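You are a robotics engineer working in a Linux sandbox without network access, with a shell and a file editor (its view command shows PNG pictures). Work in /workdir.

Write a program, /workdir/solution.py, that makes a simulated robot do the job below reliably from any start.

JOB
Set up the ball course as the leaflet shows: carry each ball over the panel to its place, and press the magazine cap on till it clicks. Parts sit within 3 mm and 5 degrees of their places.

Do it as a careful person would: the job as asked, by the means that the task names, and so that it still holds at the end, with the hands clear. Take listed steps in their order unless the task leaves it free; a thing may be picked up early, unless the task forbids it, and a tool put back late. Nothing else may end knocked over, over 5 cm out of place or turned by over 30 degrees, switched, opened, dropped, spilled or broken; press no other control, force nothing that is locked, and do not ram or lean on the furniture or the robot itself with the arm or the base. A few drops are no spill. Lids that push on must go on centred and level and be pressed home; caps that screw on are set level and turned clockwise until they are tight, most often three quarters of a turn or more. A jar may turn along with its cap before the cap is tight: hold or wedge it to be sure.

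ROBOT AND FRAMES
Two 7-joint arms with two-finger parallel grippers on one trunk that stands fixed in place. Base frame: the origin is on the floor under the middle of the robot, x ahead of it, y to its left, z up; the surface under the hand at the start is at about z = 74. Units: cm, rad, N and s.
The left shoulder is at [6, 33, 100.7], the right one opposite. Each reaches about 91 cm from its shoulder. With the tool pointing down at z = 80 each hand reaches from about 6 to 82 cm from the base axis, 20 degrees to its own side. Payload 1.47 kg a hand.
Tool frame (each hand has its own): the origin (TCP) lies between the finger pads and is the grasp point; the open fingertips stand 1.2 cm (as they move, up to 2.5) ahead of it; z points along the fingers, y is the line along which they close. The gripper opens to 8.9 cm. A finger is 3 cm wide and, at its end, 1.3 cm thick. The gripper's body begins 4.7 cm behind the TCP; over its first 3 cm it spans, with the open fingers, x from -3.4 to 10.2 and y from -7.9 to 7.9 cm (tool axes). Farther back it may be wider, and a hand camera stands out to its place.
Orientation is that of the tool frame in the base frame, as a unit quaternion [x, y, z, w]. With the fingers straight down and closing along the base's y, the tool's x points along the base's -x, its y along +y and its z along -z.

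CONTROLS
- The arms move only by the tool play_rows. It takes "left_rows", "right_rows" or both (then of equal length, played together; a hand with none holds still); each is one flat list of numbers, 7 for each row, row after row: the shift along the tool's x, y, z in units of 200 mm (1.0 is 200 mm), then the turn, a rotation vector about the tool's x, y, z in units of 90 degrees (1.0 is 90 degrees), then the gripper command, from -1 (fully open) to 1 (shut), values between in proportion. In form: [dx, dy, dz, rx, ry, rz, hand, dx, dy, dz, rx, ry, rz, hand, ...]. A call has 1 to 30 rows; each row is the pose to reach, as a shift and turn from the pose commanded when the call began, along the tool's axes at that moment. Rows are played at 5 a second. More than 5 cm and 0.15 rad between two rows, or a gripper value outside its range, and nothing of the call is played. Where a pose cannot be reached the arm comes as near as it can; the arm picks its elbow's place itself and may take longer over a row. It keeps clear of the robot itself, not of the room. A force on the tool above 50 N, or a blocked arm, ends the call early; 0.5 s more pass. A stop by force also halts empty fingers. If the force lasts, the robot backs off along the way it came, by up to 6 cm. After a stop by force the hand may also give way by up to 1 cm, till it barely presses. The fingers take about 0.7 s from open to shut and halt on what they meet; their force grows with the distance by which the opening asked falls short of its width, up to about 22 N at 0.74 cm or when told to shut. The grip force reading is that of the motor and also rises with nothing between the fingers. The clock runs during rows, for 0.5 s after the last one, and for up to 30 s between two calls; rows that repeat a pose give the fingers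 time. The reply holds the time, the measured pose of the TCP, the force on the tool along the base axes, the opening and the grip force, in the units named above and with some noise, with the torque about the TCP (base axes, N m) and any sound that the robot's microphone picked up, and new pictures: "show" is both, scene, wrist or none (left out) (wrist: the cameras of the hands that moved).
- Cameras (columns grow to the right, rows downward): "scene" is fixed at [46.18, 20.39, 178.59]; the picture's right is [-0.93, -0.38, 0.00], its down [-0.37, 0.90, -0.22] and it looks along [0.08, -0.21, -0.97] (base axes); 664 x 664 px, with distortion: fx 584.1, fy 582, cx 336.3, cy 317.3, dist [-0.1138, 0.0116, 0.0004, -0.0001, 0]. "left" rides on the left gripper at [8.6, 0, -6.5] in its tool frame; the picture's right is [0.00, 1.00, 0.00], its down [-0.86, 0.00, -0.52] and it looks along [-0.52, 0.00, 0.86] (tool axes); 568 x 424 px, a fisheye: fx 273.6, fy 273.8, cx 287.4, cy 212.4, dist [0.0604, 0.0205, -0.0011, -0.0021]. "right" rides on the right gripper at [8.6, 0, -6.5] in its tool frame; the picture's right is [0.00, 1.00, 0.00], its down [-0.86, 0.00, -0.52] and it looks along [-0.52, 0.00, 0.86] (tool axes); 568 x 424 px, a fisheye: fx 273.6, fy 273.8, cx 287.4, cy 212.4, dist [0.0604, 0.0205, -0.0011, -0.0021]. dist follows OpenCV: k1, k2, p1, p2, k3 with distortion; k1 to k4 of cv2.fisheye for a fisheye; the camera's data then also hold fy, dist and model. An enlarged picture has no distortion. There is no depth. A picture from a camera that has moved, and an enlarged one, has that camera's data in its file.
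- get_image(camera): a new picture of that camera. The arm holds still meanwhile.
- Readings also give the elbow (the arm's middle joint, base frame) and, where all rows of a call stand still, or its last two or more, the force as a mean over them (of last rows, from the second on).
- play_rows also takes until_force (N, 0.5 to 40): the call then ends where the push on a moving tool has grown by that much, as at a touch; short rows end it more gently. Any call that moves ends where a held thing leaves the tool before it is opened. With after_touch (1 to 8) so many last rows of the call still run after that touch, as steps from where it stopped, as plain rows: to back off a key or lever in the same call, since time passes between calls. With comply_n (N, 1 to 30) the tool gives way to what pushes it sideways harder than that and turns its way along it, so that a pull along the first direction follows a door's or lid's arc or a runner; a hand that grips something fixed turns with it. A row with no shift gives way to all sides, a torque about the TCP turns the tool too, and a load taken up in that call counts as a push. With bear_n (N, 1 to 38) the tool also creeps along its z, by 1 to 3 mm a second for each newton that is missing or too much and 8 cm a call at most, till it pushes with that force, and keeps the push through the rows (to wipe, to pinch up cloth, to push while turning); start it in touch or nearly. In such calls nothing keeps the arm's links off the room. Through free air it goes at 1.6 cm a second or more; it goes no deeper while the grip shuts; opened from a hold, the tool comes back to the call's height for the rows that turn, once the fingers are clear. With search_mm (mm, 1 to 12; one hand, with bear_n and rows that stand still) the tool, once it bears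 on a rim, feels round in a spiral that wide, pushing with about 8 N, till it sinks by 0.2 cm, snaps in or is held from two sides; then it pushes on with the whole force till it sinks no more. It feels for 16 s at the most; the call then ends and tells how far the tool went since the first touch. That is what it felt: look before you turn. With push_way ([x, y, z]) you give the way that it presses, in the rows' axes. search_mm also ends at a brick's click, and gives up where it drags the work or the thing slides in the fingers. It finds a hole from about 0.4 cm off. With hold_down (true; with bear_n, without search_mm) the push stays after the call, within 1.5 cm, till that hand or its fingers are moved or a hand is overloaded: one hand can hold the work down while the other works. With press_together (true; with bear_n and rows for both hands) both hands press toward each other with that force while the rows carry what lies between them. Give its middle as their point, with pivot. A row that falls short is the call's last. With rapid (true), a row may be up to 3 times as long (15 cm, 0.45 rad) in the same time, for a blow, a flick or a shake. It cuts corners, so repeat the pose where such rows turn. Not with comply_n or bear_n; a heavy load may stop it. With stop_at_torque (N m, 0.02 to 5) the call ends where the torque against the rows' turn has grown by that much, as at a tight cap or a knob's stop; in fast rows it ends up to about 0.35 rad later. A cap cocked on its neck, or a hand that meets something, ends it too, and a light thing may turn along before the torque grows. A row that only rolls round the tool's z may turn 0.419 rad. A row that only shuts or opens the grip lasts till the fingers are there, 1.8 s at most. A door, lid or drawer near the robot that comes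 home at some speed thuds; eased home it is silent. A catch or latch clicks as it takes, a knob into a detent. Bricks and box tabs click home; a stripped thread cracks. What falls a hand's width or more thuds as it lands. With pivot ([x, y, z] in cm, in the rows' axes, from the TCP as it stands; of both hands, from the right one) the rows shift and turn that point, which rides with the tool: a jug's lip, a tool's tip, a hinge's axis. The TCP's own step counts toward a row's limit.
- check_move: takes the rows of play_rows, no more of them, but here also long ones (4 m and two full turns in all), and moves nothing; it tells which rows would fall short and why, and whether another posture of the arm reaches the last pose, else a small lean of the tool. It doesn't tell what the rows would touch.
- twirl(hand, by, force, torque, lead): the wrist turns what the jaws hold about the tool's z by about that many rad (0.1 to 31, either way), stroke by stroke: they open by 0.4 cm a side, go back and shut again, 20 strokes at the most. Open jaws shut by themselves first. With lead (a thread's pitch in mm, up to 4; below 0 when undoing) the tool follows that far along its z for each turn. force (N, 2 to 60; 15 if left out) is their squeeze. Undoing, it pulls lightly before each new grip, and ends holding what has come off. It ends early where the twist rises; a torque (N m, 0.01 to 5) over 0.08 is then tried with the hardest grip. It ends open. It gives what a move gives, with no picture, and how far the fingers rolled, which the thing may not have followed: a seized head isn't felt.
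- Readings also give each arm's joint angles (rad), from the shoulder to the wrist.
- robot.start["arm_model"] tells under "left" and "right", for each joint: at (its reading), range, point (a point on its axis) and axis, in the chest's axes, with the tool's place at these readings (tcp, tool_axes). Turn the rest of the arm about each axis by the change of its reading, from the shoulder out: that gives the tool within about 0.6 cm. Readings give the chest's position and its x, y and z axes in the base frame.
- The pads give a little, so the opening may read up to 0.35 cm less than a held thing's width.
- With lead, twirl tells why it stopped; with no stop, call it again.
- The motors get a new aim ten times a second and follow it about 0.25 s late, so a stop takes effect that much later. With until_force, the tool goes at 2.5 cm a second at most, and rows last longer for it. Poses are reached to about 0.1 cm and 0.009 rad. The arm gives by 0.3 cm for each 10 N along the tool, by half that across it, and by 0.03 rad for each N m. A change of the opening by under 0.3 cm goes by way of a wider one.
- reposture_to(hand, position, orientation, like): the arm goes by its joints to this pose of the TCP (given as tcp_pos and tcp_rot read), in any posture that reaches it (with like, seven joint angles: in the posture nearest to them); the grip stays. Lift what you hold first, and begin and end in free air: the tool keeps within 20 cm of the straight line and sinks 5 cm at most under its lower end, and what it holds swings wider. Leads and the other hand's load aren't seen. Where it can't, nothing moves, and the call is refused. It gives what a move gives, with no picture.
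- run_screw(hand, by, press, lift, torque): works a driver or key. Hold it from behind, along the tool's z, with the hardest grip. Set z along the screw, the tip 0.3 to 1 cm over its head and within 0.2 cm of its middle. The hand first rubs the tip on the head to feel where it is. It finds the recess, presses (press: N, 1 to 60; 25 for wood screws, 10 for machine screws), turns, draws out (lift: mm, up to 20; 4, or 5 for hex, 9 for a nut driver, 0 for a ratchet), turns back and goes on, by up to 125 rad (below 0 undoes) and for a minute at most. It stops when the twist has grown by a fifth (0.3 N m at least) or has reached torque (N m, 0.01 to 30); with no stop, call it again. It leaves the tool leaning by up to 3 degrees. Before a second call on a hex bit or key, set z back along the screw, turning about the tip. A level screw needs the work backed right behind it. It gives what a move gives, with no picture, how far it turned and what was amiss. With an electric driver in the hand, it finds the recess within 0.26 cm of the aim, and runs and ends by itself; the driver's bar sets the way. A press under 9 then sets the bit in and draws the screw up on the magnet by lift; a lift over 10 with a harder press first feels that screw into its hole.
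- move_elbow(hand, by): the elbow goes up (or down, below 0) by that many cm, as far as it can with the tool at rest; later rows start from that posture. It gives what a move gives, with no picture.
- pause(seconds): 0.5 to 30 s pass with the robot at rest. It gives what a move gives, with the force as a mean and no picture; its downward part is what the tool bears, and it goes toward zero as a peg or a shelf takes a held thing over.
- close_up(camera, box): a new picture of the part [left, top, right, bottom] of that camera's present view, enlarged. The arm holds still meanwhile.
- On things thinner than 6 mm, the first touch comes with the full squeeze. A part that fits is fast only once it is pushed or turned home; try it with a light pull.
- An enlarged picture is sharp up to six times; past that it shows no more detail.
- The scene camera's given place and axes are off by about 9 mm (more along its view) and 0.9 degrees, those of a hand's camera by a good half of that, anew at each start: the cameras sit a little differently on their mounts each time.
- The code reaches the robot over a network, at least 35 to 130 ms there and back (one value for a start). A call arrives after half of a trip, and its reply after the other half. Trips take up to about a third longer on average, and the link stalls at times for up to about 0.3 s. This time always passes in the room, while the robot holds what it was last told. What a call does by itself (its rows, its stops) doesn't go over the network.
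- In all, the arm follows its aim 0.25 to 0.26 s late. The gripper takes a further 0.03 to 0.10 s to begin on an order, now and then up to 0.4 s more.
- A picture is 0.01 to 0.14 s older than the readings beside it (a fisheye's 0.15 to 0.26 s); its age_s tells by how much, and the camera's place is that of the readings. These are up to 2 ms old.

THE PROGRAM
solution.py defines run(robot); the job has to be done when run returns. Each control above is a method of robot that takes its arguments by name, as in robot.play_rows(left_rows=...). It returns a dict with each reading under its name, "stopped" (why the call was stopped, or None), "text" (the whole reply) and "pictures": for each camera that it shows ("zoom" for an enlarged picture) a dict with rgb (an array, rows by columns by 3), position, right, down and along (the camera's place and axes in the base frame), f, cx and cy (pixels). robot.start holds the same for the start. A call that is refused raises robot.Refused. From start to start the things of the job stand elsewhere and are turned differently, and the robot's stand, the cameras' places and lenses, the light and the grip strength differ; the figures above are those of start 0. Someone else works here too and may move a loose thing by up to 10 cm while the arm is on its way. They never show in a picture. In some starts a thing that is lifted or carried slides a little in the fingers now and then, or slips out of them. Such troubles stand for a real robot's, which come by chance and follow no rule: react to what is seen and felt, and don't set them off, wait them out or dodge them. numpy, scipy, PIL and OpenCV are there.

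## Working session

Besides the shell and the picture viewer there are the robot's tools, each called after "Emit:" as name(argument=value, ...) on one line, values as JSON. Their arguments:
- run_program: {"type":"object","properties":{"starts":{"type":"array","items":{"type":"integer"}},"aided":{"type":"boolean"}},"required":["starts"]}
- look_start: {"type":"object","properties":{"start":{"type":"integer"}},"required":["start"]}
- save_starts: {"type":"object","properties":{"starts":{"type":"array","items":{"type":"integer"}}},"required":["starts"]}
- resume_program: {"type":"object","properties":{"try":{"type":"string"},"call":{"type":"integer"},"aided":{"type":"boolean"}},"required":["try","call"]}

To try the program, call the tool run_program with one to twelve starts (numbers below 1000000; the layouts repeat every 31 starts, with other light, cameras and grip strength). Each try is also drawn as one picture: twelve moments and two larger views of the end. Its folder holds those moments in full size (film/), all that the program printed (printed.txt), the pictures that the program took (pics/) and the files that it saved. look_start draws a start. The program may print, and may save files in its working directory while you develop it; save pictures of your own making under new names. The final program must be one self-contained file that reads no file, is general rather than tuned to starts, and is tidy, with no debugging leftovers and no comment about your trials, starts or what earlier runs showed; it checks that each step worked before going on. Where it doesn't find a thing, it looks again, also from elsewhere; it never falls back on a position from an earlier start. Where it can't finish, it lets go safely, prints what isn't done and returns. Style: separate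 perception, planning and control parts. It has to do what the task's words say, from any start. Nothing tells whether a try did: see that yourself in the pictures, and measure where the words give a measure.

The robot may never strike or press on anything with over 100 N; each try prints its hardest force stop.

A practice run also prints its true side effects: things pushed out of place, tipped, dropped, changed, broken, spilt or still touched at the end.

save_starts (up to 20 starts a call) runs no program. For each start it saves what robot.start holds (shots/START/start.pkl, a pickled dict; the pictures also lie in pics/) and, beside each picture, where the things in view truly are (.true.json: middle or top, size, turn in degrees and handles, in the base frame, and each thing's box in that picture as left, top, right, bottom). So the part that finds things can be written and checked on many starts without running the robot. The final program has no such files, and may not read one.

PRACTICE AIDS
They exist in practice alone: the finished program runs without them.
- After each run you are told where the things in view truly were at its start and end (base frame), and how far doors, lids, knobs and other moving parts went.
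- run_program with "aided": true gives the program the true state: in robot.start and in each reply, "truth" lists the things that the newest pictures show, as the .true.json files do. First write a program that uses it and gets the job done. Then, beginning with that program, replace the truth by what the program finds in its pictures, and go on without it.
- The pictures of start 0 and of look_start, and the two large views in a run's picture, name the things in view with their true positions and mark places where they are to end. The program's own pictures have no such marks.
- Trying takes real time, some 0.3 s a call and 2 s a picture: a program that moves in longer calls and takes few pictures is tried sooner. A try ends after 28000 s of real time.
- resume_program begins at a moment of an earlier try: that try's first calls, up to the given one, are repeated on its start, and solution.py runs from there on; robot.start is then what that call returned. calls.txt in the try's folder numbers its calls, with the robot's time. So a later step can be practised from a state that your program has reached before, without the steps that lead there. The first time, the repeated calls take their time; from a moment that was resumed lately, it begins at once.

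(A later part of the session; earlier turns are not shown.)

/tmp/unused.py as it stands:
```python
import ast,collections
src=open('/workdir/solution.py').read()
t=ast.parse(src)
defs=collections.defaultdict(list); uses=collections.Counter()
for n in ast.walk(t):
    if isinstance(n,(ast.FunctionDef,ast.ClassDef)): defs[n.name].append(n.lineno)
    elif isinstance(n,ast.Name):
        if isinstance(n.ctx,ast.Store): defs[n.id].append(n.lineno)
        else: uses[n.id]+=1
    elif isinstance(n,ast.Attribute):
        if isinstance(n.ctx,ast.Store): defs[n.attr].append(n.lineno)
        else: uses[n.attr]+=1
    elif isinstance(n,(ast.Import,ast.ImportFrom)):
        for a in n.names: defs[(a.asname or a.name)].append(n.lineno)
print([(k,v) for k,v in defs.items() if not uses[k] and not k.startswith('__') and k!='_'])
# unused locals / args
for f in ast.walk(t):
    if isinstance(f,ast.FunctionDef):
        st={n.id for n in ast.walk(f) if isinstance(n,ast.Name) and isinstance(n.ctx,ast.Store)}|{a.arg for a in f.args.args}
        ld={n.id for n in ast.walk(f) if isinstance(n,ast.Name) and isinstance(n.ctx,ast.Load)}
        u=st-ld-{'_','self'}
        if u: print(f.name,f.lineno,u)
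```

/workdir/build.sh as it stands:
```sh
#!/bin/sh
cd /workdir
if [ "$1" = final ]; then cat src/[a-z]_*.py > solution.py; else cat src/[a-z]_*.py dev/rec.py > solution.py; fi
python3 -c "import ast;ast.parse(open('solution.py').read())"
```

Emit:
run_program(starts=[285,265,281,302,303,304,305,306,307,308,309,310], aided=true)

```text
start 285: the program ran to its end; ended at 453 s after 293 calls; force stops 0; side effects: none; picture: runs/046_start285/film.png
truly, at the start (base frame, cm): magazine tube middle [42.6, 27.8, 80.1], turned -96.0 degrees; tall ball stand middle [34.5, 28.7, 79.4], turned -93.0 degrees; short ball stand middle [50.7, 24.8, 77.4], turned -142.0 degrees; hurdle plate middle [38.1, 2.1, 79.0], turned -95.0 degrees; practice ball middle [39.9, -8.7, 75.9], turned -89.0 degrees; practice ball middle [33.5, -12.1, 75.9], turned -79.0 degrees; practice ball middle [64.2, -10.9, 75.9], turned 28.0 degrees; practice ball middle [32.5, -22.6, 75.9], turned 173.0 degrees; practice ball middle [41.0, -44.8, 75.9], turned 117.0 degrees; magazine cap middle [61.0, 22.9, 74.9], turned -120.0 degrees; parts rack middle [38.6, 9.1, 75.3], turned -95.0 degrees; ball rack middle [46.5, -28.5, 74.5], turned -90.0 degrees; leaflet middle [80.1, 11.2, 87.3], turned -92.0 degrees
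truly, at the end (base frame, cm): magazine tube middle [50.5, 11.5, 83.7], turned -115.0 degrees; tall ball stand middle [54.5, -11.0, 82.8], turned -122.0 degrees; short ball stand middle [46.5, -11.0, 80.8], turned 179.0 degrees; hurdle plate middle [50.5, 0.1, 81.2], turned -180.0 degrees; practice ball middle [50.6, 11.4, 79.5], turned -49.0 degrees; practice ball middle [50.4, 11.6, 83.3], turned -85.0 degrees; practice ball middle [54.5, -11.0, 89.6], turned -167.0 degrees; practice ball middle [46.5, -11.0, 85.6], turned 166.0 degrees; magazine cap middle [50.5, 11.5, 89.9], turned -137.0 degrees; ball rack middle [46.5, -28.5, 74.5], turned -90.0 degrees
The ball course is set up.
real 966 cpu 88

start 265: the program ran to its end; ended at 565 s after 343 calls; force stops 0; side effects: none; picture: runs/046_start265/film.png
truly, at the start (base frame, cm): magazine tube middle [60.5, 39.0, 80.1], turned -169.0 degrees; tall ball stand middle [38.2, 33.6, 79.4], turned -175.0 degrees; short ball stand middle [56.5, 24.1, 77.4], turned -146.0 degrees; hurdle plate middle [26.3, 18.5, 79.0], turned -100.0 degrees; practice ball middle [42.5, -4.6, 75.9], turned -117.0 degrees; practice ball middle [32.6, 1.5, 75.9], turned -95.0 degrees; practice ball middle [56.0, 3.7, 75.9], turned 96.0 degrees; practice ball middle [38.9, -24.5, 75.9], turned -141.0 degrees; practice ball middle [29.4, -27.6, 75.9], turned -98.0 degrees; magazine cap middle [49.3, 46.2, 74.9], turned -49.0 degrees; ball rack middle [41.5, -13.5, 74.5], turned -90.0 degrees; parts rack middle [27.5, 25.4, 75.3], turned -100.0 degrees; ring binder middle [67.5, -42.0, 89.9], turned -90.0 degrees; leaflet middle [74.9, 10.2, 87.3], turned -88.0 degrees
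truly, at the end (base frame, cm): magazine tube middle [45.5, 26.5, 83.7], turned 171.0 degrees; tall ball stand middle [49.5, 4.0, 82.8], turned 148.0 degrees; short ball stand middle [41.5, 4.0, 80.8], turned -112.0 degrees; hurdle plate middle [45.5, 15.1, 81.2], turned -180.0 degrees; practice ball middle [45.6, 26.4, 79.5], turned -53.0 degrees; practice ball middle [45.4, 26.6, 83.3], turned -80.0 degrees; practice ball middle [45.6, 26.4, 87.1], turned 74.0 degrees; practice ball middle [49.5, 4.0, 89.6], turned 179.0 degrees; practice ball middle [41.5, 4.0, 85.6], turned -57.0 degrees; magazine cap middle [45.5, 26.5, 89.9], turned -90.0 degrees; parts rack middle [27.5, 25.4, 75.3], turned -100.0 degrees; ring binder middle [67.5, -42.0, 89.9], turned -90.0 degrees
Setback: the short stand slipped out of the fingers.
The ball course is set up.
real 1115 cpu 116

start 281: the program ran to its end; ended at 514 s after 332 calls; force stops 0; side effects: none; picture: runs/046_start281/film.png
truly, at the start (base frame, cm): magazine tube middle [71.0, 35.7, 80.1], turned -48.0 degrees; tall ball stand middle [67.8, 23.3, 79.4], turned -71.0 degrees; short ball stand middle [36.5, -14.5, 77.4], turned 28.0 degrees; hurdle plate middle [47.1, 13.0, 79.0], turned -90.0 degrees; practice ball middle [79.6, -13.5, 75.9], turned -167.0 degrees; practice ball middle [50.2, -10.4, 75.9], turned 29.0 degrees; practice ball middle [42.2, -26.4, 75.9], turned 44.0 degrees; practice ball middle [56.4, -23.5, 76.4], turned 11.0 degrees; practice ball middle [64.0, -37.1, 75.9], turned 30.0 degrees; magazine cap middle [58.1, 36.2, 74.9], turned 90.0 degrees; parts rack middle [47.0, 20.0, 75.3], turned -90.0 degrees; ball rack middle [56.5, -23.5, 74.5], turned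 -90.0 degrees
truly, at the end (base frame, cm): magazine tube middle [60.5, 16.6, 83.7], turned -75.0 degrees; tall ball stand middle [64.5, -6.0, 82.8], turned -121.0 degrees; short ball stand middle [56.5, -6.0, 80.8], turned -70.0 degrees; hurdle plate middle [60.5, 5.0, 81.2], turned 0.0 degrees; practice ball middle [60.6, 16.5, 79.5], turned -138.0 degrees; practice ball middle [60.4, 16.6, 83.3], turned 10.0 degrees; practice ball middle [64.5, -6.0, 89.6], turned -59.0 degrees; practice ball middle [56.5, -6.0, 85.6], turned 51.0 degrees; magazine cap middle [60.5, 16.6, 89.9], turned 69.0 degrees
The ball course is set up.
real 1128 cpu 115

start 302: the program ran to its end; ended at 458 s after 282 calls; force stops 0; side effects: none; picture: runs/046_start302/film.png
truly, at the start (base frame, cm): magazine tube middle [54.2, 46.9, 80.1], turned 17.0 degrees; tall ball stand middle [74.0, 28.3, 79.4], turned -46.0 degrees; short ball stand middle [44.3, 41.3, 77.4], turned 93.0 degrees; hurdle plate middle [46.9, 16.8, 79.0], turned -90.0 degrees; practice ball middle [69.8, -29.1, 75.9], turned -165.0 degrees; practice ball middle [48.6, 5.0, 75.9], turned -137.0 degrees; practice ball middle [50.9, -33.2, 75.9], turned 100.0 degrees; practice ball middle [46.3, -16.4, 75.9], turned 115.0 degrees; practice ball middle [55.4, 7.2, 75.9], turned -161.0 degrees; magazine cap middle [63.0, 40.1, 74.9], turned -136.0 degrees; parts rack middle [46.9, 23.8, 75.3], turned -90.0 degrees; ball rack middle [61.5, -18.5, 74.5], turned -90.0 degrees
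truly, at the end (base frame, cm): magazine tube middle [65.5, 21.5, 83.7], turned -12.0 degrees; tall ball stand middle [69.5, -1.0, 82.8], turned -86.0 degrees; short ball stand middle [61.5, -1.0, 80.8], turned 53.0 degrees; hurdle plate middle [65.5, 10.0, 81.2], turned 0.0 degrees; practice ball middle [65.4, 21.6, 79.5], turned -44.0 degrees; practice ball middle [65.6, 21.4, 83.3], turned -123.0 degrees; practice ball middle [65.3, 21.6, 87.1], turned 139.0 degrees; practice ball middle [69.5, -1.0, 89.6], turned 125.0 degrees; practice ball middle [61.5, -1.0, 85.6], turned 159.0 degrees; magazine cap middle [65.5, 21.5, 89.9], turned -166.0 degrees
The ball course is set up.
real 954 cpu 105

start 303: the program ran to its end; ended at 527 s after 334 calls; force stops 0; side effects: none; picture: runs/046_start303/film.png
truly, at the start (base frame, cm): magazine tube middle [64.8, 24.2, 80.1], turned 140.0 degrees; tall ball stand middle [46.1, 6.1, 79.4], turned -87.0 degrees; short ball stand middle [64.7, 0.8, 77.4], turned 40.0 degrees; hurdle plate middle [36.0, 4.6, 79.0], turned -90.0 degrees; practice ball middle [67.6, -6.8, 75.9], turned 173.0 degrees; practice ball middle [40.0, -39.0, 75.9], turned -32.0 degrees; practice ball middle [35.5, -10.0, 75.9], turned -66.0 degrees; practice ball middle [34.4, -21.9, 75.9], turned 156.0 degrees; practice ball middle [49.4, -44.1, 75.9], turned -55.0 degrees; magazine cap middle [44.2, 17.3, 74.9], turned -162.0 degrees; ball rack middle [51.5, -28.5, 74.5], turned -90.0 degrees; parts rack middle [36.0, 11.6, 75.3], turned -90.0 degrees; ring binder middle [77.5, -57.0, 89.9], turned -90.0 degrees; leaflet middle [87.6, -4.2, 87.3], turned -96.0 degrees
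truly, at the end (base frame, cm): magazine tube middle [55.5, 11.5, 83.7], turned 129.0 degrees; tall ball stand middle [59.5, -11.0, 82.8], turned -137.0 degrees; short ball stand middle [51.5, -11.0, 80.8], turned -8.0 degrees; hurdle plate middle [55.6, 0.1, 81.2], turned -180.0 degrees; practice ball middle [55.7, 11.5, 79.5], turned -128.0 degrees; practice ball middle [55.4, 11.5, 83.3], turned -41.0 degrees; practice ball middle [59.5, -11.0, 89.6], turned 176.0 degrees; practice ball middle [51.5, -11.0, 85.6], turned -35.0 degrees; magazine cap middle [55.5, 11.5, 89.9], turned -172.0 degrees
Setback: the short stand slipped out of the fingers.
The ball course is set up.
real 1161 cpu 152

start 304: the program ran to its end; ended at 500 s after 329 calls; force stops 0; side effects: none; picture: runs/046_start304/film.png
truly, at the start (base frame, cm): magazine tube middle [61.4, 35.7, 80.1], turned -121.0 degrees; tall ball stand middle [75.0, 15.7, 79.4], turned 57.0 degrees; short ball stand middle [48.7, -7.5, 77.4], turned -87.0 degrees; hurdle plate middle [53.0, 9.8, 79.0], turned -84.0 degrees; practice ball middle [47.8, -26.3, 75.9], turned 153.0 degrees; practice ball middle [79.5, -28.1, 75.9], turned -65.0 degrees; practice ball middle [48.3, -15.6, 75.9], turned -114.0 degrees; practice ball middle [46.6, -33.0, 75.9], turned -21.0 degrees; practice ball middle [71.2, -40.0, 75.9], turned 167.0 degrees; magazine cap middle [79.2, -2.8, 74.9], turned -178.0 degrees; ball rack middle [61.5, -28.5, 74.5], turned -90.0 degrees; parts rack middle [52.3, 16.8, 75.3], turned -84.0 degrees
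truly, at the end (base frame, cm): magazine tube middle [65.5, 11.5, 83.7], turned -142.0 degrees; tall ball stand middle [69.5, -11.0, 82.8], turned 106.0 degrees; short ball stand middle [61.5, -11.0, 80.8], turned -97.0 degrees; hurdle plate middle [65.4, 0.0, 81.2], turned -180.0 degrees; practice ball middle [65.4, 11.4, 83.3], turned -42.0 degrees; practice ball middle [69.5, -11.0, 89.6], turned -1.0 degrees; practice ball middle [61.5, -11.0, 85.6], turned -123.0 degrees; magazine cap middle [65.5, 11.5, 89.9], turned -138.0 degrees
The ball course is set up.
real 1137 cpu 125

start 305: the program ran to its end; ended at 460 s after 297 calls; force stops 0; side effects: none; picture: runs/046_start305/film.png
truly, at the start (base frame, cm): magazine tube middle [60.5, 22.7, 80.1], turned -59.0 degrees; tall ball stand middle [39.5, 10.2, 79.4], turned 178.0 degrees; short ball stand middle [49.2, 28.0, 77.4], turned 49.0 degrees; hurdle plate middle [33.1, 1.4, 79.0], turned -86.0 degrees; practice ball middle [39.4, -12.0, 75.9], turned -151.0 degrees; practice ball middle [32.8, -22.4, 75.9], turned 95.0 degrees; practice ball middle [40.3, -18.5, 75.9], turned 1.0 degrees; practice ball middle [49.9, -44.2, 75.9], turned -54.0 degrees; practice ball middle [63.0, -34.2, 75.9], turned 30.0 degrees; magazine cap middle [32.2, 27.5, 74.9], turned 61.0 degrees; ball rack middle [46.5, -33.5, 74.5], turned -90.0 degrees; parts rack middle [32.6, 8.4, 75.3], turned -86.0 degrees; leaflet middle [79.9, -13.3, 87.3], turned -87.0 degrees
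truly, at the end (base frame, cm): magazine tube middle [50.5, 6.5, 83.7], turned -80.0 degrees; tall ball stand middle [54.5, -16.0, 82.8], turned 158.0 degrees; short ball stand middle [46.5, -16.0, 80.8], turned 4.0 degrees; hurdle plate middle [50.4, -5.0, 81.2], turned -180.0 degrees; practice ball middle [50.6, 6.6, 79.5], turned -119.0 degrees; practice ball middle [50.4, 6.4, 83.3], turned 111.0 degrees; practice ball middle [50.5, 6.7, 87.1], turned 34.0 degrees; practice ball middle [54.5, -16.0, 89.6], turned 26.0 degrees; practice ball middle [46.5, -16.0, 85.6], turned 50.0 degrees; magazine cap middle [50.5, 6.5, 89.9], turned 71.0 degrees; ball rack middle [46.5, -33.5, 74.5], turned -90.0 degrees
The ball course is set up.
real 952 cpu 96

start 306: the program ran to its end; ended at 453 s after 292 calls; force stops 0; side effects: none; picture: runs/046_start306/film.png
truly, at the start (base frame, cm): magazine tube middle [55.9, 28.0, 80.1], turned -161.0 degrees; tall ball stand middle [66.2, 27.9, 79.4], turned 48.0 degrees; short ball stand middle [67.0, 19.5, 75.5], turned 93.0 degrees; hurdle plate middle [42.9, 7.5, 79.0], turned -90.0 degrees; practice ball middle [71.8, -18.1, 75.9], turned -78.0 degrees; practice ball middle [68.3, -9.4, 75.9], turned -167.0 degrees; practice ball middle [43.9, -8.7, 75.9], turned -71.0 degrees; practice ball middle [37.4, -10.6, 75.9], turned -115.0 degrees; practice ball middle [58.9, -34.8, 75.9], turned 18.0 degrees; magazine cap middle [49.6, 42.2, 74.9], turned 131.0 degrees; ball rack middle [51.5, -23.5, 74.5], turned -90.0 degrees; parts rack middle [43.0, 14.5, 75.3], turned -90.0 degrees
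truly, at the end (base frame, cm): magazine tube middle [55.5, 16.6, 83.7], turned -170.0 degrees; tall ball stand middle [59.5, -5.9, 82.8], turned 9.0 degrees; short ball stand middle [51.5, -6.0, 80.8], turned 80.0 degrees; hurdle plate middle [55.6, 5.0, 81.2], turned -180.0 degrees; practice ball middle [55.6, 16.7, 79.5], turned -38.0 degrees; practice ball middle [55.4, 16.4, 83.3], turned -173.0 degrees; practice ball middle [59.5, -5.9, 89.6], turned -124.0 degrees; practice ball middle [51.5, -6.0, 85.6], turned 98.0 degrees; magazine cap middle [55.5, 16.6, 89.9], turned 92.0 degrees
The ball course is set up.
real 982 cpu 96

start 307: the program ran to its end; ended at 542 s after 322 calls; force stops 0; side effects: none; picture: runs/046_start307/film.png
truly, at the start (base frame, cm): magazine tube middle [61.3, 21.3, 80.1], turned -67.0 degrees; tall ball stand middle [30.5, -11.7, 79.4], turned 116.0 degrees; short ball stand middle [49.4, 32.1, 77.4], turned 7.0 degrees; hurdle plate middle [36.1, 4.4, 79.0], turned -89.0 degrees; practice ball middle [34.3, -13.1, 75.9], turned -9.0 degrees; practice ball middle [40.3, -9.0, 75.9], turned 103.0 degrees; practice ball middle [68.2, -26.6, 75.9], turned -132.0 degrees; practice ball middle [38.9, -16.0, 75.9], turned -123.0 degrees; practice ball middle [30.1, -30.4, 75.9], turned -102.0 degrees; magazine cap middle [61.6, -5.2, 74.9], turned 121.0 degrees; parts rack middle [35.9, 11.4, 75.3], turned -89.0 degrees; ball rack middle [46.5, -33.5, 74.5], turned -90.0 degrees
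truly, at the end (base frame, cm): magazine tube middle [50.5, 6.5, 83.7], turned -86.0 degrees; tall ball stand middle [54.5, -16.0, 82.8], turned 86.0 degrees; short ball stand middle [46.5, -16.0, 80.8], turned -42.0 degrees; hurdle plate middle [50.5, -5.0, 81.2], turned -180.0 degrees; practice ball middle [50.5, 6.4, 79.5], turned 41.0 degrees; practice ball middle [50.6, 6.6, 83.3], turned 139.0 degrees; practice ball middle [50.5, 6.3, 87.1], turned -108.0 degrees; practice ball middle [54.5, -16.0, 89.6], turned -110.0 degrees; practice ball middle [46.5, -16.0, 85.6], turned -91.0 degrees; magazine cap middle [50.5, 6.5, 89.9], turned -137.0 degrees; ball rack middle [46.5, -33.5, 74.5], turned -90.0 degrees
The ball course is set up.
real 1232 cpu 219

start 308: the program ran to its end; ended at 499 s after 319 calls; force stops 0; side effects: none; picture: runs/046_start308/film.png
truly, at the start (base frame, cm): magazine tube middle [66.7, 17.7, 80.1], turned 19.0 degrees; tall ball stand middle [40.9, 2.4, 79.4], turned -167.0 degrees; short ball stand middle [31.6, 31.6, 77.4], turned 64.0 degrees; hurdle plate middle [33.0, 6.7, 79.0], turned -84.0 degrees; practice ball middle [46.8, -40.1, 75.9], turned 153.0 degrees; practice ball middle [40.0, -5.0, 75.9], turned -135.0 degrees; practice ball middle [66.4, -23.1, 75.9], turned 179.0 degrees; practice ball middle [59.2, -24.7, 75.9], turned 117.0 degrees; practice ball middle [35.1, -12.0, 75.9], turned 125.0 degrees; magazine cap middle [50.1, 34.3, 74.9], turned 167.0 degrees; parts rack middle [32.2, 13.7, 75.3], turned -84.0 degrees; ball rack middle [46.5, -28.5, 74.5], turned -90.0 degrees
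truly, at the end (base frame, cm): magazine tube middle [50.5, 11.6, 83.7], turned 0.0 degrees; tall ball stand middle [54.5, -11.0, 82.8], turned 163.0 degrees; short ball stand middle [46.5, -11.0, 80.8], turned 14.0 degrees; hurdle plate middle [50.6, 0.0, 81.2], turned 0.0 degrees; practice ball middle [50.4, 11.7, 79.5], turned -85.0 degrees; practice ball middle [50.7, 11.5, 83.3], turned -83.0 degrees; practice ball middle [54.5, -11.0, 89.6], turned 157.0 degrees; practice ball middle [46.5, -11.0, 85.6], turned 125.0 degrees; magazine cap middle [50.5, 11.6, 89.9], turned 118.0 degrees; ball rack middle [46.5, -28.5, 74.5], turned -90.0 degrees
The ball course is set up.
real 1100 cpu 142

start 309: the program ran to its end; ended at 562 s after 316 calls; force stops 0; side effects: none; picture: runs/046_start309/film.png
truly, at the start (base frame, cm): magazine tube middle [73.2, 32.4, 80.1], turned 83.0 degrees; tall ball stand middle [77.4, 10.8, 79.4], turned 6.0 degrees; short ball stand middle [66.7, 38.9, 77.4], turned -2.0 degrees; hurdle plate middle [46.0, 16.7, 79.0], turned -88.0 degrees; practice ball middle [57.0, -22.9, 76.4], turned -117.0 degrees; practice ball middle [76.9, -15.3, 75.9], turned -122.0 degrees; practice ball middle [54.8, 0.5, 75.9], turned -161.0 degrees; practice ball middle [55.5, -9.6, 75.9], turned -92.0 degrees; practice ball middle [45.0, -29.3, 75.9], turned 60.0 degrees; magazine cap middle [55.9, 28.4, 74.9], turned 106.0 degrees; parts rack middle [45.7, 23.7, 75.3], turned -88.0 degrees; ball rack middle [60.8, -27.8, 74.5], turned -83.0 degrees
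truly, at the end (base frame, cm): magazine tube middle [65.5, 16.5, 83.7], turned 63.0 degrees; tall ball stand middle [69.5, -6.0, 82.8], turned -7.0 degrees; short ball stand middle [61.5, -6.0, 80.8], turned -52.0 degrees; hurdle plate middle [65.6, 5.0, 81.2], turned 0.0 degrees; practice ball middle [65.6, 16.4, 79.5], turned -62.0 degrees; practice ball middle [65.5, 16.7, 83.3], turned -61.0 degrees; practice ball middle [69.5, -6.0, 89.6], turned -82.0 degrees; practice ball middle [61.5, -6.0, 85.6], turned 60.0 degrees; magazine cap middle [65.5, 16.5, 89.9], turned -5.0 degrees; parts rack middle [45.7, 23.7, 75.3], turned -88.0 degrees
The ball course is set up.
real 1160 cpu 202

start 310: the program ran to its end; ended at 442 s after 282 calls; force stops 0; side effects: none; picture: runs/046_start310/film.png
truly, at the start (base frame, cm): magazine tube middle [66.1, 31.1, 80.1], turned -91.0 degrees; tall ball stand middle [53.0, 34.3, 79.4], turned -29.0 degrees; short ball stand middle [53.6, 22.7, 75.5], turned 85.0 degrees; hurdle plate middle [47.5, 8.4, 79.0], turned -89.0 degrees; practice ball middle [47.4, -15.9, 75.9], turned 104.0 degrees; practice ball middle [83.4, -13.8, 75.9], turned -177.0 degrees; practice ball middle [54.9, -17.2, 75.9], turned 60.0 degrees; practice ball middle [48.0, -4.2, 75.9], turned 62.0 degrees; practice ball middle [60.7, -44.3, 75.9], turned 19.0 degrees; magazine cap middle [82.0, 22.3, 74.9], turned 174.0 degrees; parts rack middle [47.3, 15.4, 75.3], turned -89.0 degrees; ball rack middle [61.5, -28.5, 74.5], turned -90.0 degrees
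truly, at the end (base frame, cm): magazine tube middle [65.5, 11.5, 83.7], turned -111.0 degrees; tall ball stand middle [69.5, -11.0, 82.8], turned -59.0 degrees; short ball stand middle [61.5, -11.0, 80.8], turned 104.0 degrees; hurdle plate middle [65.6, 0.0, 81.2], turned -180.0 degrees; practice ball middle [65.5, 11.3, 79.5], turned 132.0 degrees; practice ball middle [65.4, 11.6, 83.3], turned -159.0 degrees; practice ball middle [69.5, -11.0, 89.6], turned 42.0 degrees; practice ball middle [61.5, -11.0, 85.6], turned 59.0 degrees; magazine cap middle [65.5, 11.5, 89.9], turned 163.0 degrees
The ball course is set up.
real 952 cpu 99
```

```bash
cd /workdir; for d in runs/046_*; do echo "== $d"; grep -E ">>|CLEAR|MOVED|CANNOT" $d/dev.log | grep -v "real \|is set up" | cut -c1-150; done; grep -hE "TRUE slide" runs/046_*/dev.log | cut -c1-140 | head -40
```

```text
== runs/046_start265
184 300 >> Setback: the short stand slipped out of the fingers.
== runs/046_start281
189 308   CANNOT right [38. 11. 94. 15. 71.  0.]
217 339 MOVED [short stand]
232 366   CANNOT left [ 34. -12.  93.  15.  71.   0.]
== runs/046_start285
== runs/046_start302
== runs/046_start303
192 313 >> Setback: the short stand slipped out of the fingers.
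== runs/046_start304
 22  21 CLEAR cap [ 47.47 -43.98  74.02]
== runs/046_start305
== runs/046_start306
== runs/046_start307
 22  22 CLEAR tall stand [ 32.54 -49.01  74.02]
== runs/046_start308
 22  23 CLEAR tall stand [ 32.52 -43.99  74.02]
== runs/046_start309
166 293 MOVED [cap]
== runs/046_start310
166 275    TRUE slide cap [-1.1 -0.1 -7.5] tilt 1 at [45.7, 26.5, 89.9] open 5.45
184 300    TRUE slide short stand [  55.4 -127.4  147. ] tilt 180 at [61.5, 28.7, 77.4] open 0.01
226 386    TRUE slide short stand [-0.7  0.5  6.7] tilt 90 at [45.9, -3.4, 112.1] open 4.14
277 468    TRUE slide tall stand [-1.7  0.2 -1.3] tilt 1 at [49.5, 4.0, 82.8] open 4.17
 89 151    TRUE slide tube [1.5 0.1 1.2] tilt 1 at [60.8, 16.4, 88.7] open 4.63
117 191    TRUE slide black ball [-1.8 -0.3 -0.7] tilt 0 at [79.4, -13.5, 78.9] open 3.78
145 239    TRUE slide white ball [ 0.6 -0.6 -3.2] tilt 0 at [60.6, 16.6, 92.6] open 3.77
196 319    TRUE slide cap [-0.5 -0.2 -3.9] tilt 0 at [60.5, 16.6, 89.9] open 5.42
288 448    TRUE slide orange ball [ 0.7  0.  -5.6] tilt 1 at [58.4, -0.6, 92.8] open 3.75
166 271    TRUE slide cap [-1.3  0.4 -5.7] tilt 1 at [50.7, 11.3, 89.9] open 5.46
174 284    TRUE slide cap [ 1.3 -0.2  1.1] tilt 1 at [55.4, 11.5, 91.1] open 5.43
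192 313    TRUE slide short stand [ 3.4 -3.  30.1] tilt 0 at [64.9, 1.1, 77.4] open 0.03
225 374    TRUE slide short stand [ 1.3  0.7 -1.3] tilt 1 at [51.7, -11.0, 85.7] open 4.15
263 425    TRUE slide tall stand [-1.1  0.8 -0.9] tilt 1 at [59.6, -11.0, 83.2] open 4.15
308 495    TRUE slide green ball [ 1.   0.4 -4.3] tilt 1 at [59.6, -11.0, 93.2] open 3.76
260 405    TRUE slide tall stand [-1.5 -1.  -0.2] tilt 1 at [69.6, -11.0, 82.8] open 4.15
251 396    TRUE slide orange ball [-0.1  0.3 -2.1] tilt 0 at [46.3, -16.2, 91.7] open 3.77
272 429    TRUE slide green ball [-0.5  0.3 -3. ] tilt 1 at [53.5, -12.9, 93.7] open 3.77
 71 124    TRUE slide tube [-1.4 -0.4  0.8] tilt 0 at [55.5, 16.6, 83.7] open 4.68
217 347    TRUE slide tall stand [ 1.1 -0.3  4.8] tilt 0 at [59.4, -6.0, 87.6] open 4.13
246 390    TRUE slide orange ball [-0.  -0.5 -2.9] tilt 1 at [52.3, -2.7, 92.1] open 3.74
198 358    TRUE slide cap [-1.7  0.5 -3.3] tilt 1 at [50.7, 6.7, 89.9] open 5.43
 63 109    TRUE slide hurdle plate [ 1.8 -0.1 -0.4] tilt 0 at [33.0, 6.6, 82.0] open 0.58
149 243    TRUE slide white ball [-0.6  0.5 -5.3] tilt 5 at [50.5, 11.5, 95.1] open 3.76
170 277    TRUE slide red ball [ 0.9  0.2 -6.8] tilt 1 at [50.7, 11.9, 95.3] open 3.75
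219 353    TRUE slide short stand [1.8 0.6 0.1] tilt 0 at [46.6, -11.0, 86.2] open 4.18
294 463    TRUE slide green ball [ 0.7  0.4 -3.1] tilt 1 at [59.2, -24.6, 79.1] open 3.73
186 328    TRUE slide cap [ 0.  -0.4 -2.4] tilt 1 at [65.8, 16.5, 89.9] open 5.49
243 423    TRUE slide tall stand [-2.1 -0.2  2.6] tilt 1 at [69.5, -6.1, 85.0] open 4.15
 42  84    TRUE slide hurdle plate [ 1.6 -0.2 -0.3] tilt 0 at [65.6, 0.0, 81.7] open 0.61
```

View /workdir/runs/046_start304/film.png

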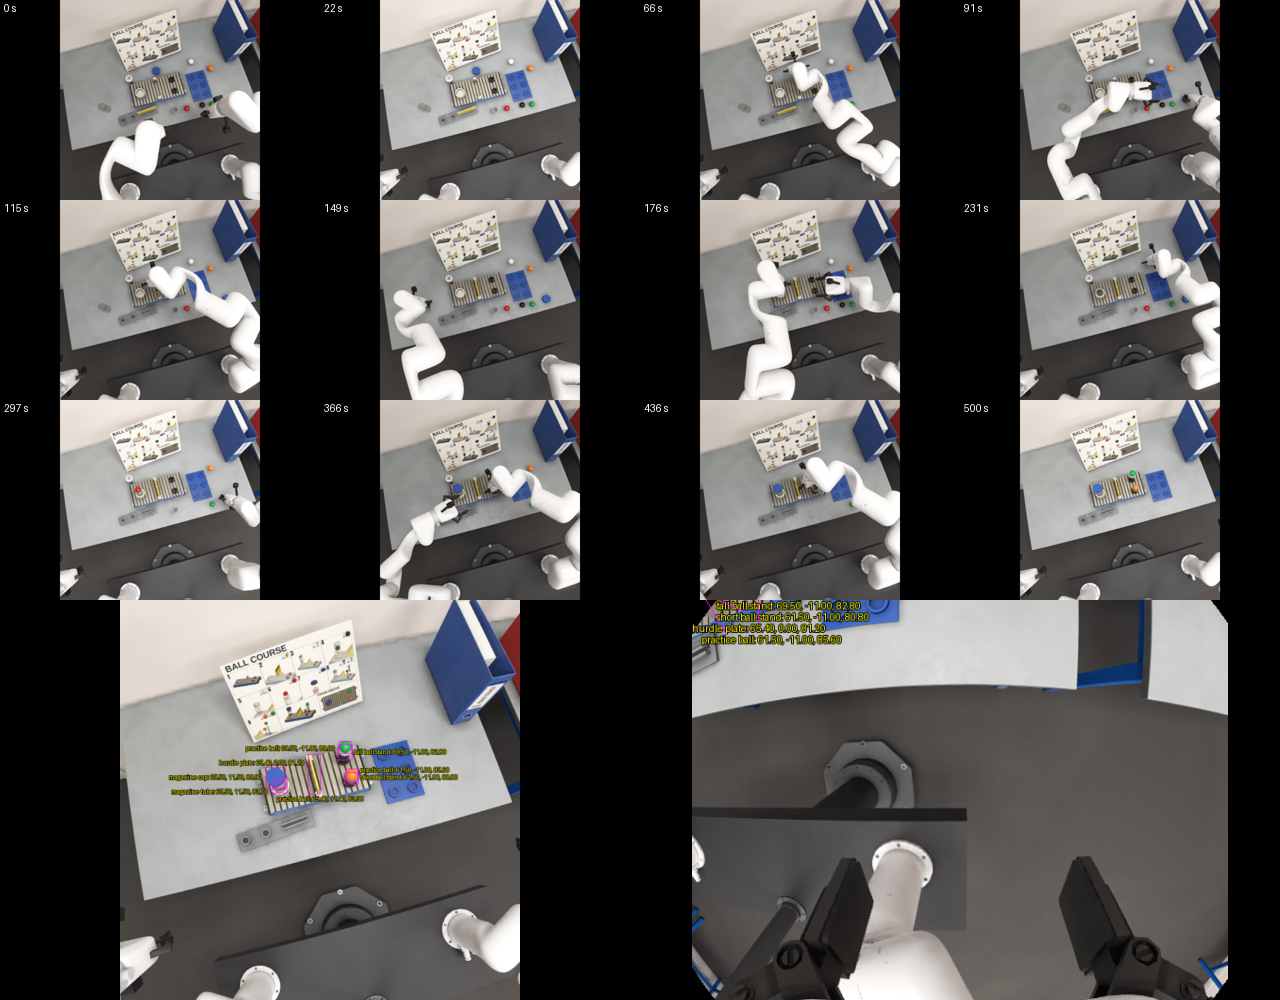

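```bash
cd /workdir; ./build.sh final; wc -l solution.py; awk 'length>120' solution.py; python3 /tmp/unused.py; grep -nE "truth|open\(|pickle|import |print\(" solution.py; sed -n 1,40p solution.py; grep -n "#" solution.py | cut -c1-170
```

```text
2251 solution.py
[]
outline 370 {'eye'}
6:import itertools
7:from collections import Counter
8:from contextlib import suppress
9:from functools import cached_property
10:from typing import NamedTuple
12:import cv2
13:import numpy as np
14:from scipy.linalg import block_diag
15:from scipy.spatial.transform import Rotation
2156:        print(f"Setback: {trouble}.")
2251:    print("Not in place: " + ", ".join(map(str, left)) if left else "The ball course is set up.")
"""Sets up the ball course shown on the leaflet with a two-armed robot.

The file has six parts: geometry, models of the things, perception, planning, control and the job itself.
Lengths are in cm, forces in N and angles in degrees unless a name says otherwise.
"""
import itertools
from collections import Counter
from contextlib import suppress
from functools import cached_property
from typing import NamedTuple

import cv2
import numpy as np
from scipy.linalg import block_diag
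from scipy.spatial.transform import Rotation

# ======================================================================================
# Geometry
# ======================================================================================

X, Y, Z = np.eye(3)
TABLE = 74.0


def unit(v):
    v = np.asarray(v, float)
    return v / np.maximum(np.linalg.norm(v, axis=-1, keepdims=True), 1e-12)


def turn(axis, degrees):
    return Rotation.from_rotvec(np.radians(degrees) * np.asarray(axis, float)).as_matrix()


def rotvec(matrix):
    return Rotation.from_matrix(matrix).as_rotvec()


def from_rotvec(vector):
    return Rotation.from_rotvec(vector).as_matrix()

17:# ======================================================================================
18:# Geometry
19:# ======================================================================================
242:# ======================================================================================
243:# Models of the things and of the gripper
244:# ======================================================================================
400:        # A hand that comes from above cannot use the room under the cup.
498:# The gripper and the wrist, in the tool frame.
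524:# ======================================================================================
525:# Perception
526:# ======================================================================================
822:# The hue, its width and the least saturation of each strong colour.
1063:# ======================================================================================
1064:# Planning
1065:# ======================================================================================
1564:# ======================================================================================
1565:# Control
1566:# ======================================================================================
2147:# ======================================================================================
2148:# The job
2149:# ======================================================================================
```

```bash
cd /workdir; cat src/b_things.py
```

```text
# ======================================================================================
# Models of the things and of the gripper
# ======================================================================================

class Thing:
    """A thing as perception and planning know it, with its origin in the middle of its foot and its z axis up.

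    `solids` is the room it takes and `cover` the part of that which hides its own edges. `outline(eye)` gives
    those edges. `marks` lists (colour, weight, points) that tell it from its surroundings, and `rests` the ways
    it can lie on a level, of which a search tries the best `trials`. A fit leaves it unturned about the axes
    `round_about`, and seeks its edges within each of `reaches` in turn.
    """
    cover = None
    round_about = []
    rests = [[Pose()]]
    reaches = (0.4, 0.25, 0.15, 0.1)
    trials = 3
    skin_spacing = 0.7

    @cached_property
    def skin(self):
        return self.solids.skin(self.skin_spacing)

    @cached_property
    def middle(self):
        return np.mean(self.solids.bounds(), axis=0)

    @cached_property
    def handle(self):
        """The point that closing fingers take between them."""
        return self.middle

    @cached_property
    def upside_down(self):
        """Its pose, in its own frame, if it is turned over on the spot."""
        return Pose(2 * self.middle, turn(Y, 180))

    def __repr__(self):
        return self.name


class Furnishing(Thing):
    """A large thing that is only to be kept clear of."""
    reaches = (1.0, 0.6, 0.3, 0.15)


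def turned(rest, period=360, step=10):
    return [Pose(R=turn(Z, yaw)) @ rest for yaw in range(0, period, step)]


class Panel(Thing):
    """The fixed base of the course: x runs from its blue front strip to the back, y to the magazine's end."""
    name = "panel"
    TOP, SOCKET_DEPTH = 3.0, 2.2
    TUBE_MOUTH = np.array([0, 11.5, TOP + 2.8])
    NEAR_MOUTH = np.array([-4, -11, TOP + 2.6])
    FAR_MOUTH = np.array([4, -11, TOP + 2.6])
    GUIDE_MOUTH = np.array([0, 0, TOP + 4.0])
    BASE = box((-8, 8), (-17.4, 17.4), (0, TOP))
    SLATS = np.arange(-16, 17, 2.0)
    solids = join([BASE, box((-6, 6), (-19.3, 19.3), (0, 0.6)),
                   cylinder(3.08, (TOP, TUBE_MOUTH[2]), TUBE_MOUTH),
                   cylinder(1.37, (TOP, NEAR_MOUTH[2]), NEAR_MOUTH), cylinder(1.37, (TOP, FAR_MOUTH[2]), FAR_MOUTH),
                   box((-7.16, -5.26), (-0.98, 0.98), (TOP, GUIDE_MOUTH[2])),
                   box((5.26, 7.16), (-0.98, 0.98), (TOP, GUIDE_MOUTH[2]))])
    cover = solids

    def outline(self, eye):
        edges = [ring(3.08, self.TUBE_MOUTH, count=60), ring(2.53, self.TUBE_MOUTH, count=60)]
        edges += [ring(r, mouth, count=30) for mouth in (self.NEAR_MOUTH, self.FAR_MOUTH) for r in (1.37, 0.98)]
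        top = self.GUIDE_MOUTH[2]
        for s in (-1, 1):
            edges.append(line((7.16 * s, -0.8, top), (7.16 * s, 0.8, top), 10))
            for t in (-1, 1):
                edges.append(line((7.0 * s, 0.98 * t, top), (5.4 * s, 0.98 * t, top), 6))
                edges.append(line((5.26 * s, 0.6 * t, top), (5.26 * s, 0.9 * t, top), 3))
        for y in self.SLATS:
            away = 1 if y > eye[1] else -1
            border = y + 0.75 * away
            edges.append(line((-7.4, border, self.TOP), (7.8, border, self.TOP), 8, away * Y, "white"))
            edges.append(line((-7.63, y - 0.6, self.TOP), (-7.63, y + 0.6, self.TOP), 3, X, "blue"))
            edges.append(line((7.97, y - 0.6, self.TOP), (7.97, y + 0.6, self.TOP), 2))
        return join(edges)

    def brightness(self, x, y):
        """How light the top is at the given places, against the table."""
        grey = np.ones_like(x)
        on = (abs(x) < 8) & (abs(y) < 17.4)
        grey[on & ((abs(wrap(y, 2.0)) > 0.75) | (abs(y) > 16.75))] = 0.2
        grey[on & (x < -7.63)] = 0.5
        grey[np.hypot(abs(x) - 4, y - self.FAR_MOUTH[1]) < 2.1] = 0.2
        grey[np.hypot(x, y - self.TUBE_MOUTH[1]) < 3.2] = 1.0
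        return grey


class Ball(Thing):
    """Unlike the other things, a ball has its origin at its centre."""
    RADIUS, width = 1.9, 3.8
    solids, round_about = sphere(RADIUS), [0, 1, 2]
    rests = [[Pose(RADIUS * Z)]]

    def __init__(self, colour):
        self.name, self.colour = colour + " ball", colour
        self.marks = [(colour, 1, np.vstack([0 * Z, 1.1 * spokes(8)])), (colour, -1, 3.2 * spokes(12))]

    def outline(self, eye):
        share, facing = self.RADIUS / np.linalg.norm(eye), aligning(Z, eye).T
        colour = None if self.colour == "white" else self.colour
        edges = ring(self.RADIUS * np.sqrt(1 - share ** 2), self.RADIUS * share * Z, colour, count=48)
        return Outline(edges.point @ facing, edges.tangent @ facing, edges.outward @ facing, edges.change)


class Cap(Thing):
    name = "cap"
    RADIUS, HEIGHT, SKIRT, width = 2.75, 1.8, 0.8, 5.5
    solids, round_about = cylinder(RADIUS, (0, HEIGHT)), [2]
    marks = [("blue", 1, np.vstack([0 * Z, 2 * spokes(10)]) + Z), ("blue", -1, 4.2 * spokes(12) + Z)]
    rests, trials = [[Pose()], turned(Pose((-HEIGHT / 2, 0, RADIUS), turn(Y, 90)))], 12

    def outline(self, eye):
        return join([end_silhouette(self.RADIUS - 0.05, self.HEIGHT - 0.05, 1, eye, "blue", 60),
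                     end_silhouette(self.RADIUS, 0.05, -1, eye, "blue", 60),
                     flanks(self.RADIUS, (0.3, 1.5), eye, "blue", 4)])


class CapRim(Thing):
    """The edge round the hollow in the cap's underside."""

    def outline(self, eye):
        return ring(2.42, 0 * Z, "black")


class Tube(Thing):
    name = "tube"
    RADIUS, HEIGHT, BAND, width = 2.34, 12.2, (10.2, 11.0), 4.68
    solids, round_about = cylinder(RADIUS, (0, HEIGHT)), [2]
    marks = [("azure", 1.0, RADIUS * spokes(16) + 10.6 * Z),
             ("azure", -0.5, on_axis([3, 5])),
             ("beige", 0.7, on_axis(np.arange(2, 9))),
             ("beige", -0.5, np.vstack([5.5 * spokes(8) + 3 * Z, 5.5 * spokes(8) + 7 * Z]))]
    rests, trials = [[Pose()], turned(Pose((-HEIGHT / 2, 0, RADIUS), turn(Y, 90)))], 12

    def outline(self, eye):
        return join([ring(self.RADIUS + 0.02, self.BAND[0] * Z, "blue", 0, -1),
                     ring(self.RADIUS + 0.02, self.BAND[1] * Z, "blue", 0, 1),
                     flanks(self.RADIUS, (0.5, 9.8), eye, "tinted"),
                     end_silhouette(self.RADIUS, 0, -1, eye),
                     end_silhouette(self.RADIUS, self.HEIGHT + 0.04, 1, eye)])


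class Stand(Thing):
    STEM, CUP, HOLLOW, CUP_HEIGHT, width = 0.79, 2.1, 1.3, 1.2, 4.2
    round_about, trials = [2], 12

    def __init__(self, name, height, cup_colour):
        self.name, self.height, self.neck, self.cup_colour = name, height, height - self.CUP_HEIGHT, cup_colour
        self.handle = (height - self.CUP_HEIGHT / 2) * Z
        self.solids = self.cover = join([cylinder(self.STEM, (0, self.neck)), cylinder(self.CUP, (self.neck, height))])
        # A hand that comes from above cannot use the room under the cup.
        self.skin = cylinder(self.CUP + 0.2, (0, height)).skin(self.skin_spacing)
        self.marks = [("azure", 1.5, on_axis(np.arange(0.5, self.neck - 0.9))),
                      ("azure", -1, np.vstack([2.2 * spokes(8) + 2 * Z, on_axis([-1.5, height + 1])])),
                      (cup_colour, 0.4, 1.5 * spokes(8) + self.handle)]
        lean = 90 - np.degrees(np.arctan2(self.CUP - self.STEM, self.neck))
        lying = Pose((-height / 2, 0, self.STEM * np.sin(np.radians(lean))), turn(Y, lean))
        self.rests = [[Pose()], [self.upside_down], turned(lying)]

    def outline(self, eye):
        colour = "white" if self.cup_colour == "white" else None
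        return join([ring(self.CUP, self.height * Z, count=48),
                     ring(self.HOLLOW, self.height * Z, count=24),
                     end_silhouette(self.CUP, self.neck, -1, eye),
                     flanks(self.CUP, (self.neck + 0.2, self.height - 0.2), eye, colour, 3),
                     flanks(self.STEM, (0.3, self.neck - 0.2), eye, "blue", int(3 * self.neck)),
                     end_silhouette(self.STEM, 0.03, -1, eye, "blue", 20)])


class Plate(Thing):
    name = "hurdle plate"
    HEIGHT, width = 8.5, 0.6
    solids = box((-6, 6), (-0.3, 0.3), (0, HEIGHT))
    marks = [("yellow", 1, grid(range(-5, 6, 2), [0], [2, 4, 5.5, 8.2])),
             ("yellow", -1, np.vstack([grid([-8, 8], [0], [4, 8]), grid([-4, 0, 4], [-5, 5], [8])])),
             ("black", 0.5, grid(range(-5, 6), [0], [7.3])),
             ("black", -0.5, grid(range(-5, 6), [0], [1.2]))]
    rests = [turned(Pose(), 180, 6), turned(Pose((0, HEIGHT / 2, 0.3), turn(X, 90)), 360, 6)]

    def outline(self, eye):
        tops = [line((-6, 0.3 * s, self.HEIGHT), (6, 0.3 * s, self.HEIGHT), 24, s * Y - Z, "white")
                for s in (-1, 1) if s * eye[1] > 1]
        return join([box_silhouette(self.solids, eye, "yellow"), *tops])


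class PartsRack(Furnishing):
    name = "parts rack"
    BASE = box((-13, 13), (-3, 3), (0, 0.8))
    SOCKETS, SLOT = (-10.0, -3.5), Pose((7, 0, 0.8))
    solids = join([BASE, box((3, 11), (-1.1, 1.1), (0, 2.2)), *(cylinder(1.45, (0, 2.6), (x, 0)) for x in SOCKETS)])
    cover = solids
    marks = [("grey", 1, grid(range(-12, 13, 3), [-2.2, 2.2], [0.5])),
             ("grey", -1, np.vstack([grid(range(-12, 13, 4), [-4.5, 4.5], [0.5]),
                                     grid([-14.5, 14.5], [-2, 0, 2], [0.5])]))]
    rests = [turned(Pose(), 360, 4)]

    def outline(self, eye):
        return join([box_silhouette(self.BASE, eye, "black", 1.0),
                     *(ring(r, (x, 0, 2.6), count=20) for x in self.SOCKETS for r in (0.95, 1.4))])


class BallRack(Furnishing):
    name = "ball rack"
    BASE = box((-6.8, 6.8), (-10.2, 10.2), (0, 0.5))
    solids = join([BASE, *(cylinder(1.75, (0, 1.1), at) for at in grid((-3.4, 3.4), (-6.8, 0, 6.8), [0]))])
    marks = [("blue", 1, grid([-6, -2, 2, 6], [-9.4, -5, 0, 5, 9.4], [0.5])),
             ("blue", -1, np.vstack([grid([-8, 8], [-9, -3, 3, 9], [0.5]), grid([-5, 0, 5], [-11.5, 11.5], [0.5])]))]
    rests = [turned(Pose(), 180, 4)]

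    def outline(self, eye):
        return box_silhouette(self.BASE, eye, "blue", 1.0)


class Binder(Furnishing):
    name = "binder"
    solids, skin_spacing = box((-14.25, 14.25), (-3.9, 3.9), (0, 31.8)), 1.5
    marks = [("blue", 1, grid([-13.5, -7, 0, 7, 13.5], [-3.3, 3.3], [0.5, 4, 10])),
             ("blue", -0.7, grid([-12, -4, 4, 12], [-5, 5], [0])),
             ("blue", -0.3, grid([-15.5, 15.5], [-2, 2], [0, 4]))]
    rests = [turned(Pose(), 180, 6)]

    def outline(self, eye):
        return box_silhouette(self.solids, eye, "blue", 1.5)


class Leaflet(Furnishing):
    """A card folded like a tent; its origin is the middle of the printed side's lower edge, x pointing to the back."""
    name = "leaflet"
    LEAN, LENGTH = 27.0, 29.7
    FACE = Pose(R=turn(Y, LEAN))
    SHEET = box((0, 0.1), (-21, 21), (0, LENGTH)).placed(FACE)
    solids = join([box((0, 1), (-21, 21), (0, LENGTH)).placed(FACE), box((8, 19.3), (-21, 21), (0, 20))])
    skin_spacing = 1.5
    marks = [("white", 1, FACE(grid([0], range(-20, 21, 4), [1, 4, 8]))),
             ("white", -1, np.vstack([grid([-1.5], range(-20, 21, 5), [0]),
                                      FACE(grid([0], [-22.5, 22.5], [1, 4, 8]))]))]
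    rests = [turned(Pose(), 360, 4)]

    def outline(self, eye):
        return box_silhouette(self.SHEET, eye, "white", 1.5)


PANEL, PLATE, TUBE, CAP = Panel(), Plate(), Tube(), Cap()
SHORT_STAND, TALL_STAND = Stand("short stand", 6.8, "grey"), Stand("tall stand", 10.8, "white")
BLACK, WHITE, RED, ORANGE, GREEN = (Ball(colour) for colour in ("black", "white", "red", "orange", "green"))
PARTS = (PLATE, TUBE, TALL_STAND, SHORT_STAND, CAP, BLACK, WHITE, RED, ORANGE, GREEN)
PARTS_RACK, BALL_RACK, LEAFLET, BINDER = PartsRack(), BallRack(), Leaflet(), Binder()

# The gripper and the wrist, in the tool frame.

OPEN = 8.9
CAMERA_MOUNT = Pose((8.62, 0, -6.46), [[0, -0.856, -0.517], [1, 0, 0], [0, -0.517, 0.856]])
HAND_BODY = join([box((-3.2, 3.2), (-5.1, 5.1), (-15.5, -4.7)), box((-0.8, 0.8), (-8.7, 8.7), (-9, -4.7)),
                  box((-5.6, -3.2), (-1.8, 1.8), (-12, -8.3)), box((7.4, 11.2), (-1.5, 1.5), (-10.2, -6)),
                  box((3.2, 7.4), (-0.8, 0.8), (-13, -9.5)), cylinder(4.6, (-29, -15.5)),
                  sphere(4.5).placed(Pose((-7.6, 0, -24.7)))])


def tip_reach(opening):
    """How far the fingertips stand ahead of the TCP; the linkage swings them forward as they close."""
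    return float(np.sqrt(5.5 ** 2 - (opening / 2 - 0.9) ** 2) - 3.0)


def fingers(opening):
    """The pads, the fingers and their links."""
    tip, gap, parts = tip_reach(opening), opening / 2, []
    for s in (-1, 1):
        parts += [box((-1.55, 1.55), (s * gap, s * (gap + 0.7)), (tip - 4.2, tip)),
                  box((-0.9, 0.9), (s * gap, s * (gap + 1.3)), (tip - 4.2, tip - 0.5)),
                  box((-1.2, 1.2), (s * gap, s * (gap + 2.6)), (tip - 5.0, tip - 3.7)),
                  box((-1.2, 1.2), (s * gap, s * (gap + 3.3)), (tip - 7.4, tip - 5.0))]
    return join(parts)
```

View /workdir/start0/pics/000_scene.png

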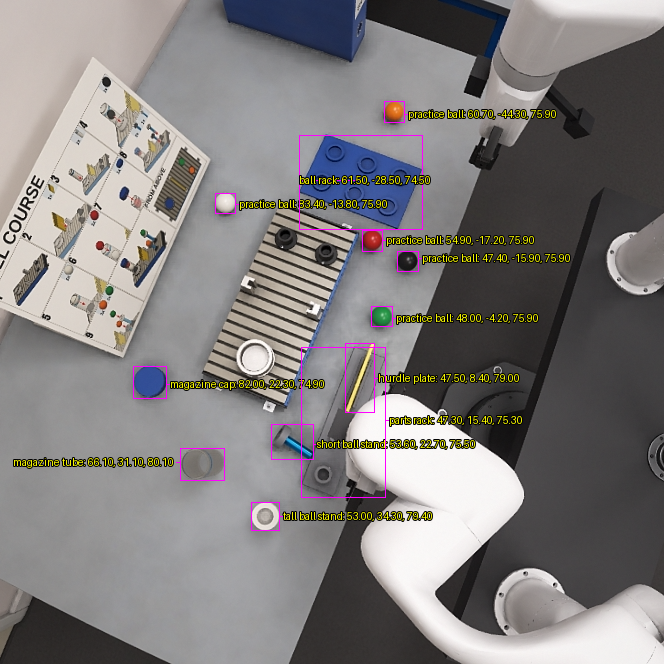

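```bash
cd /workdir; ls v | grep -i -E "leaf" ; ls shots | wc -l; cat dev/mont.py; ls runs/046_start302 runs/046_start302/pics | head -30
```

```text
leaf.png
31
import sys,pickle,numpy as np
from PIL import Image,ImageDraw
def mont(ims,out,cols=3,tags=None,scale=1):
    ims=[Image.fromarray(i) if isinstance(i,np.ndarray) else i for i in ims]
    if scale!=1: ims=[i.resize((int(i.width*scale),int(i.height*scale)),Image.LANCZOS) for i in ims]
    w=max(i.width for i in ims);h=max(i.height for i in ims)
    W=Image.new('RGB',(w*cols,h*((len(ims)+cols-1)//cols)))
    for k,i in enumerate(ims):
        W.paste(i,((k%cols)*w,(k//cols)*h))
        if tags: ImageDraw.Draw(W).text(((k%cols)*w+3,(k//cols)*h+3),str(tags[k]),fill=(255,0,255))
    W.save(out)
if __name__=='__main__':
    L=pickle.load(open(sys.argv[1]+'/log.pkl','rb'))
    tags=sys.argv[2].split(',')
    E=[e for t in tags for e in L if e['tag']==t]
    mont([e['pic']['rgb'] for e in E],'/workdir/v/a.png',int(sys.argv[3]) if len(sys.argv)>3 else 3,[e['tag'] for e in E],float(sys.argv[4]) if len(sys.argv)>4 else 1)
runs/046_start302:
calls.txt
dev.log
film
film.png
pics
printed.txt
rec.pkl
rec.pkl.0078
rec.pkl.0204
solution.py
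state.pkl

runs/046_start302/pics:
000_left.json
000_left.png
000_right.json
000_right.png
000_scene.json
000_scene.png
005_left.json
005_left.png
006_right.json
006_right.png
008_left.json
008_left.png
009_right.json
009_right.png
012_right.json
012_right.png
```

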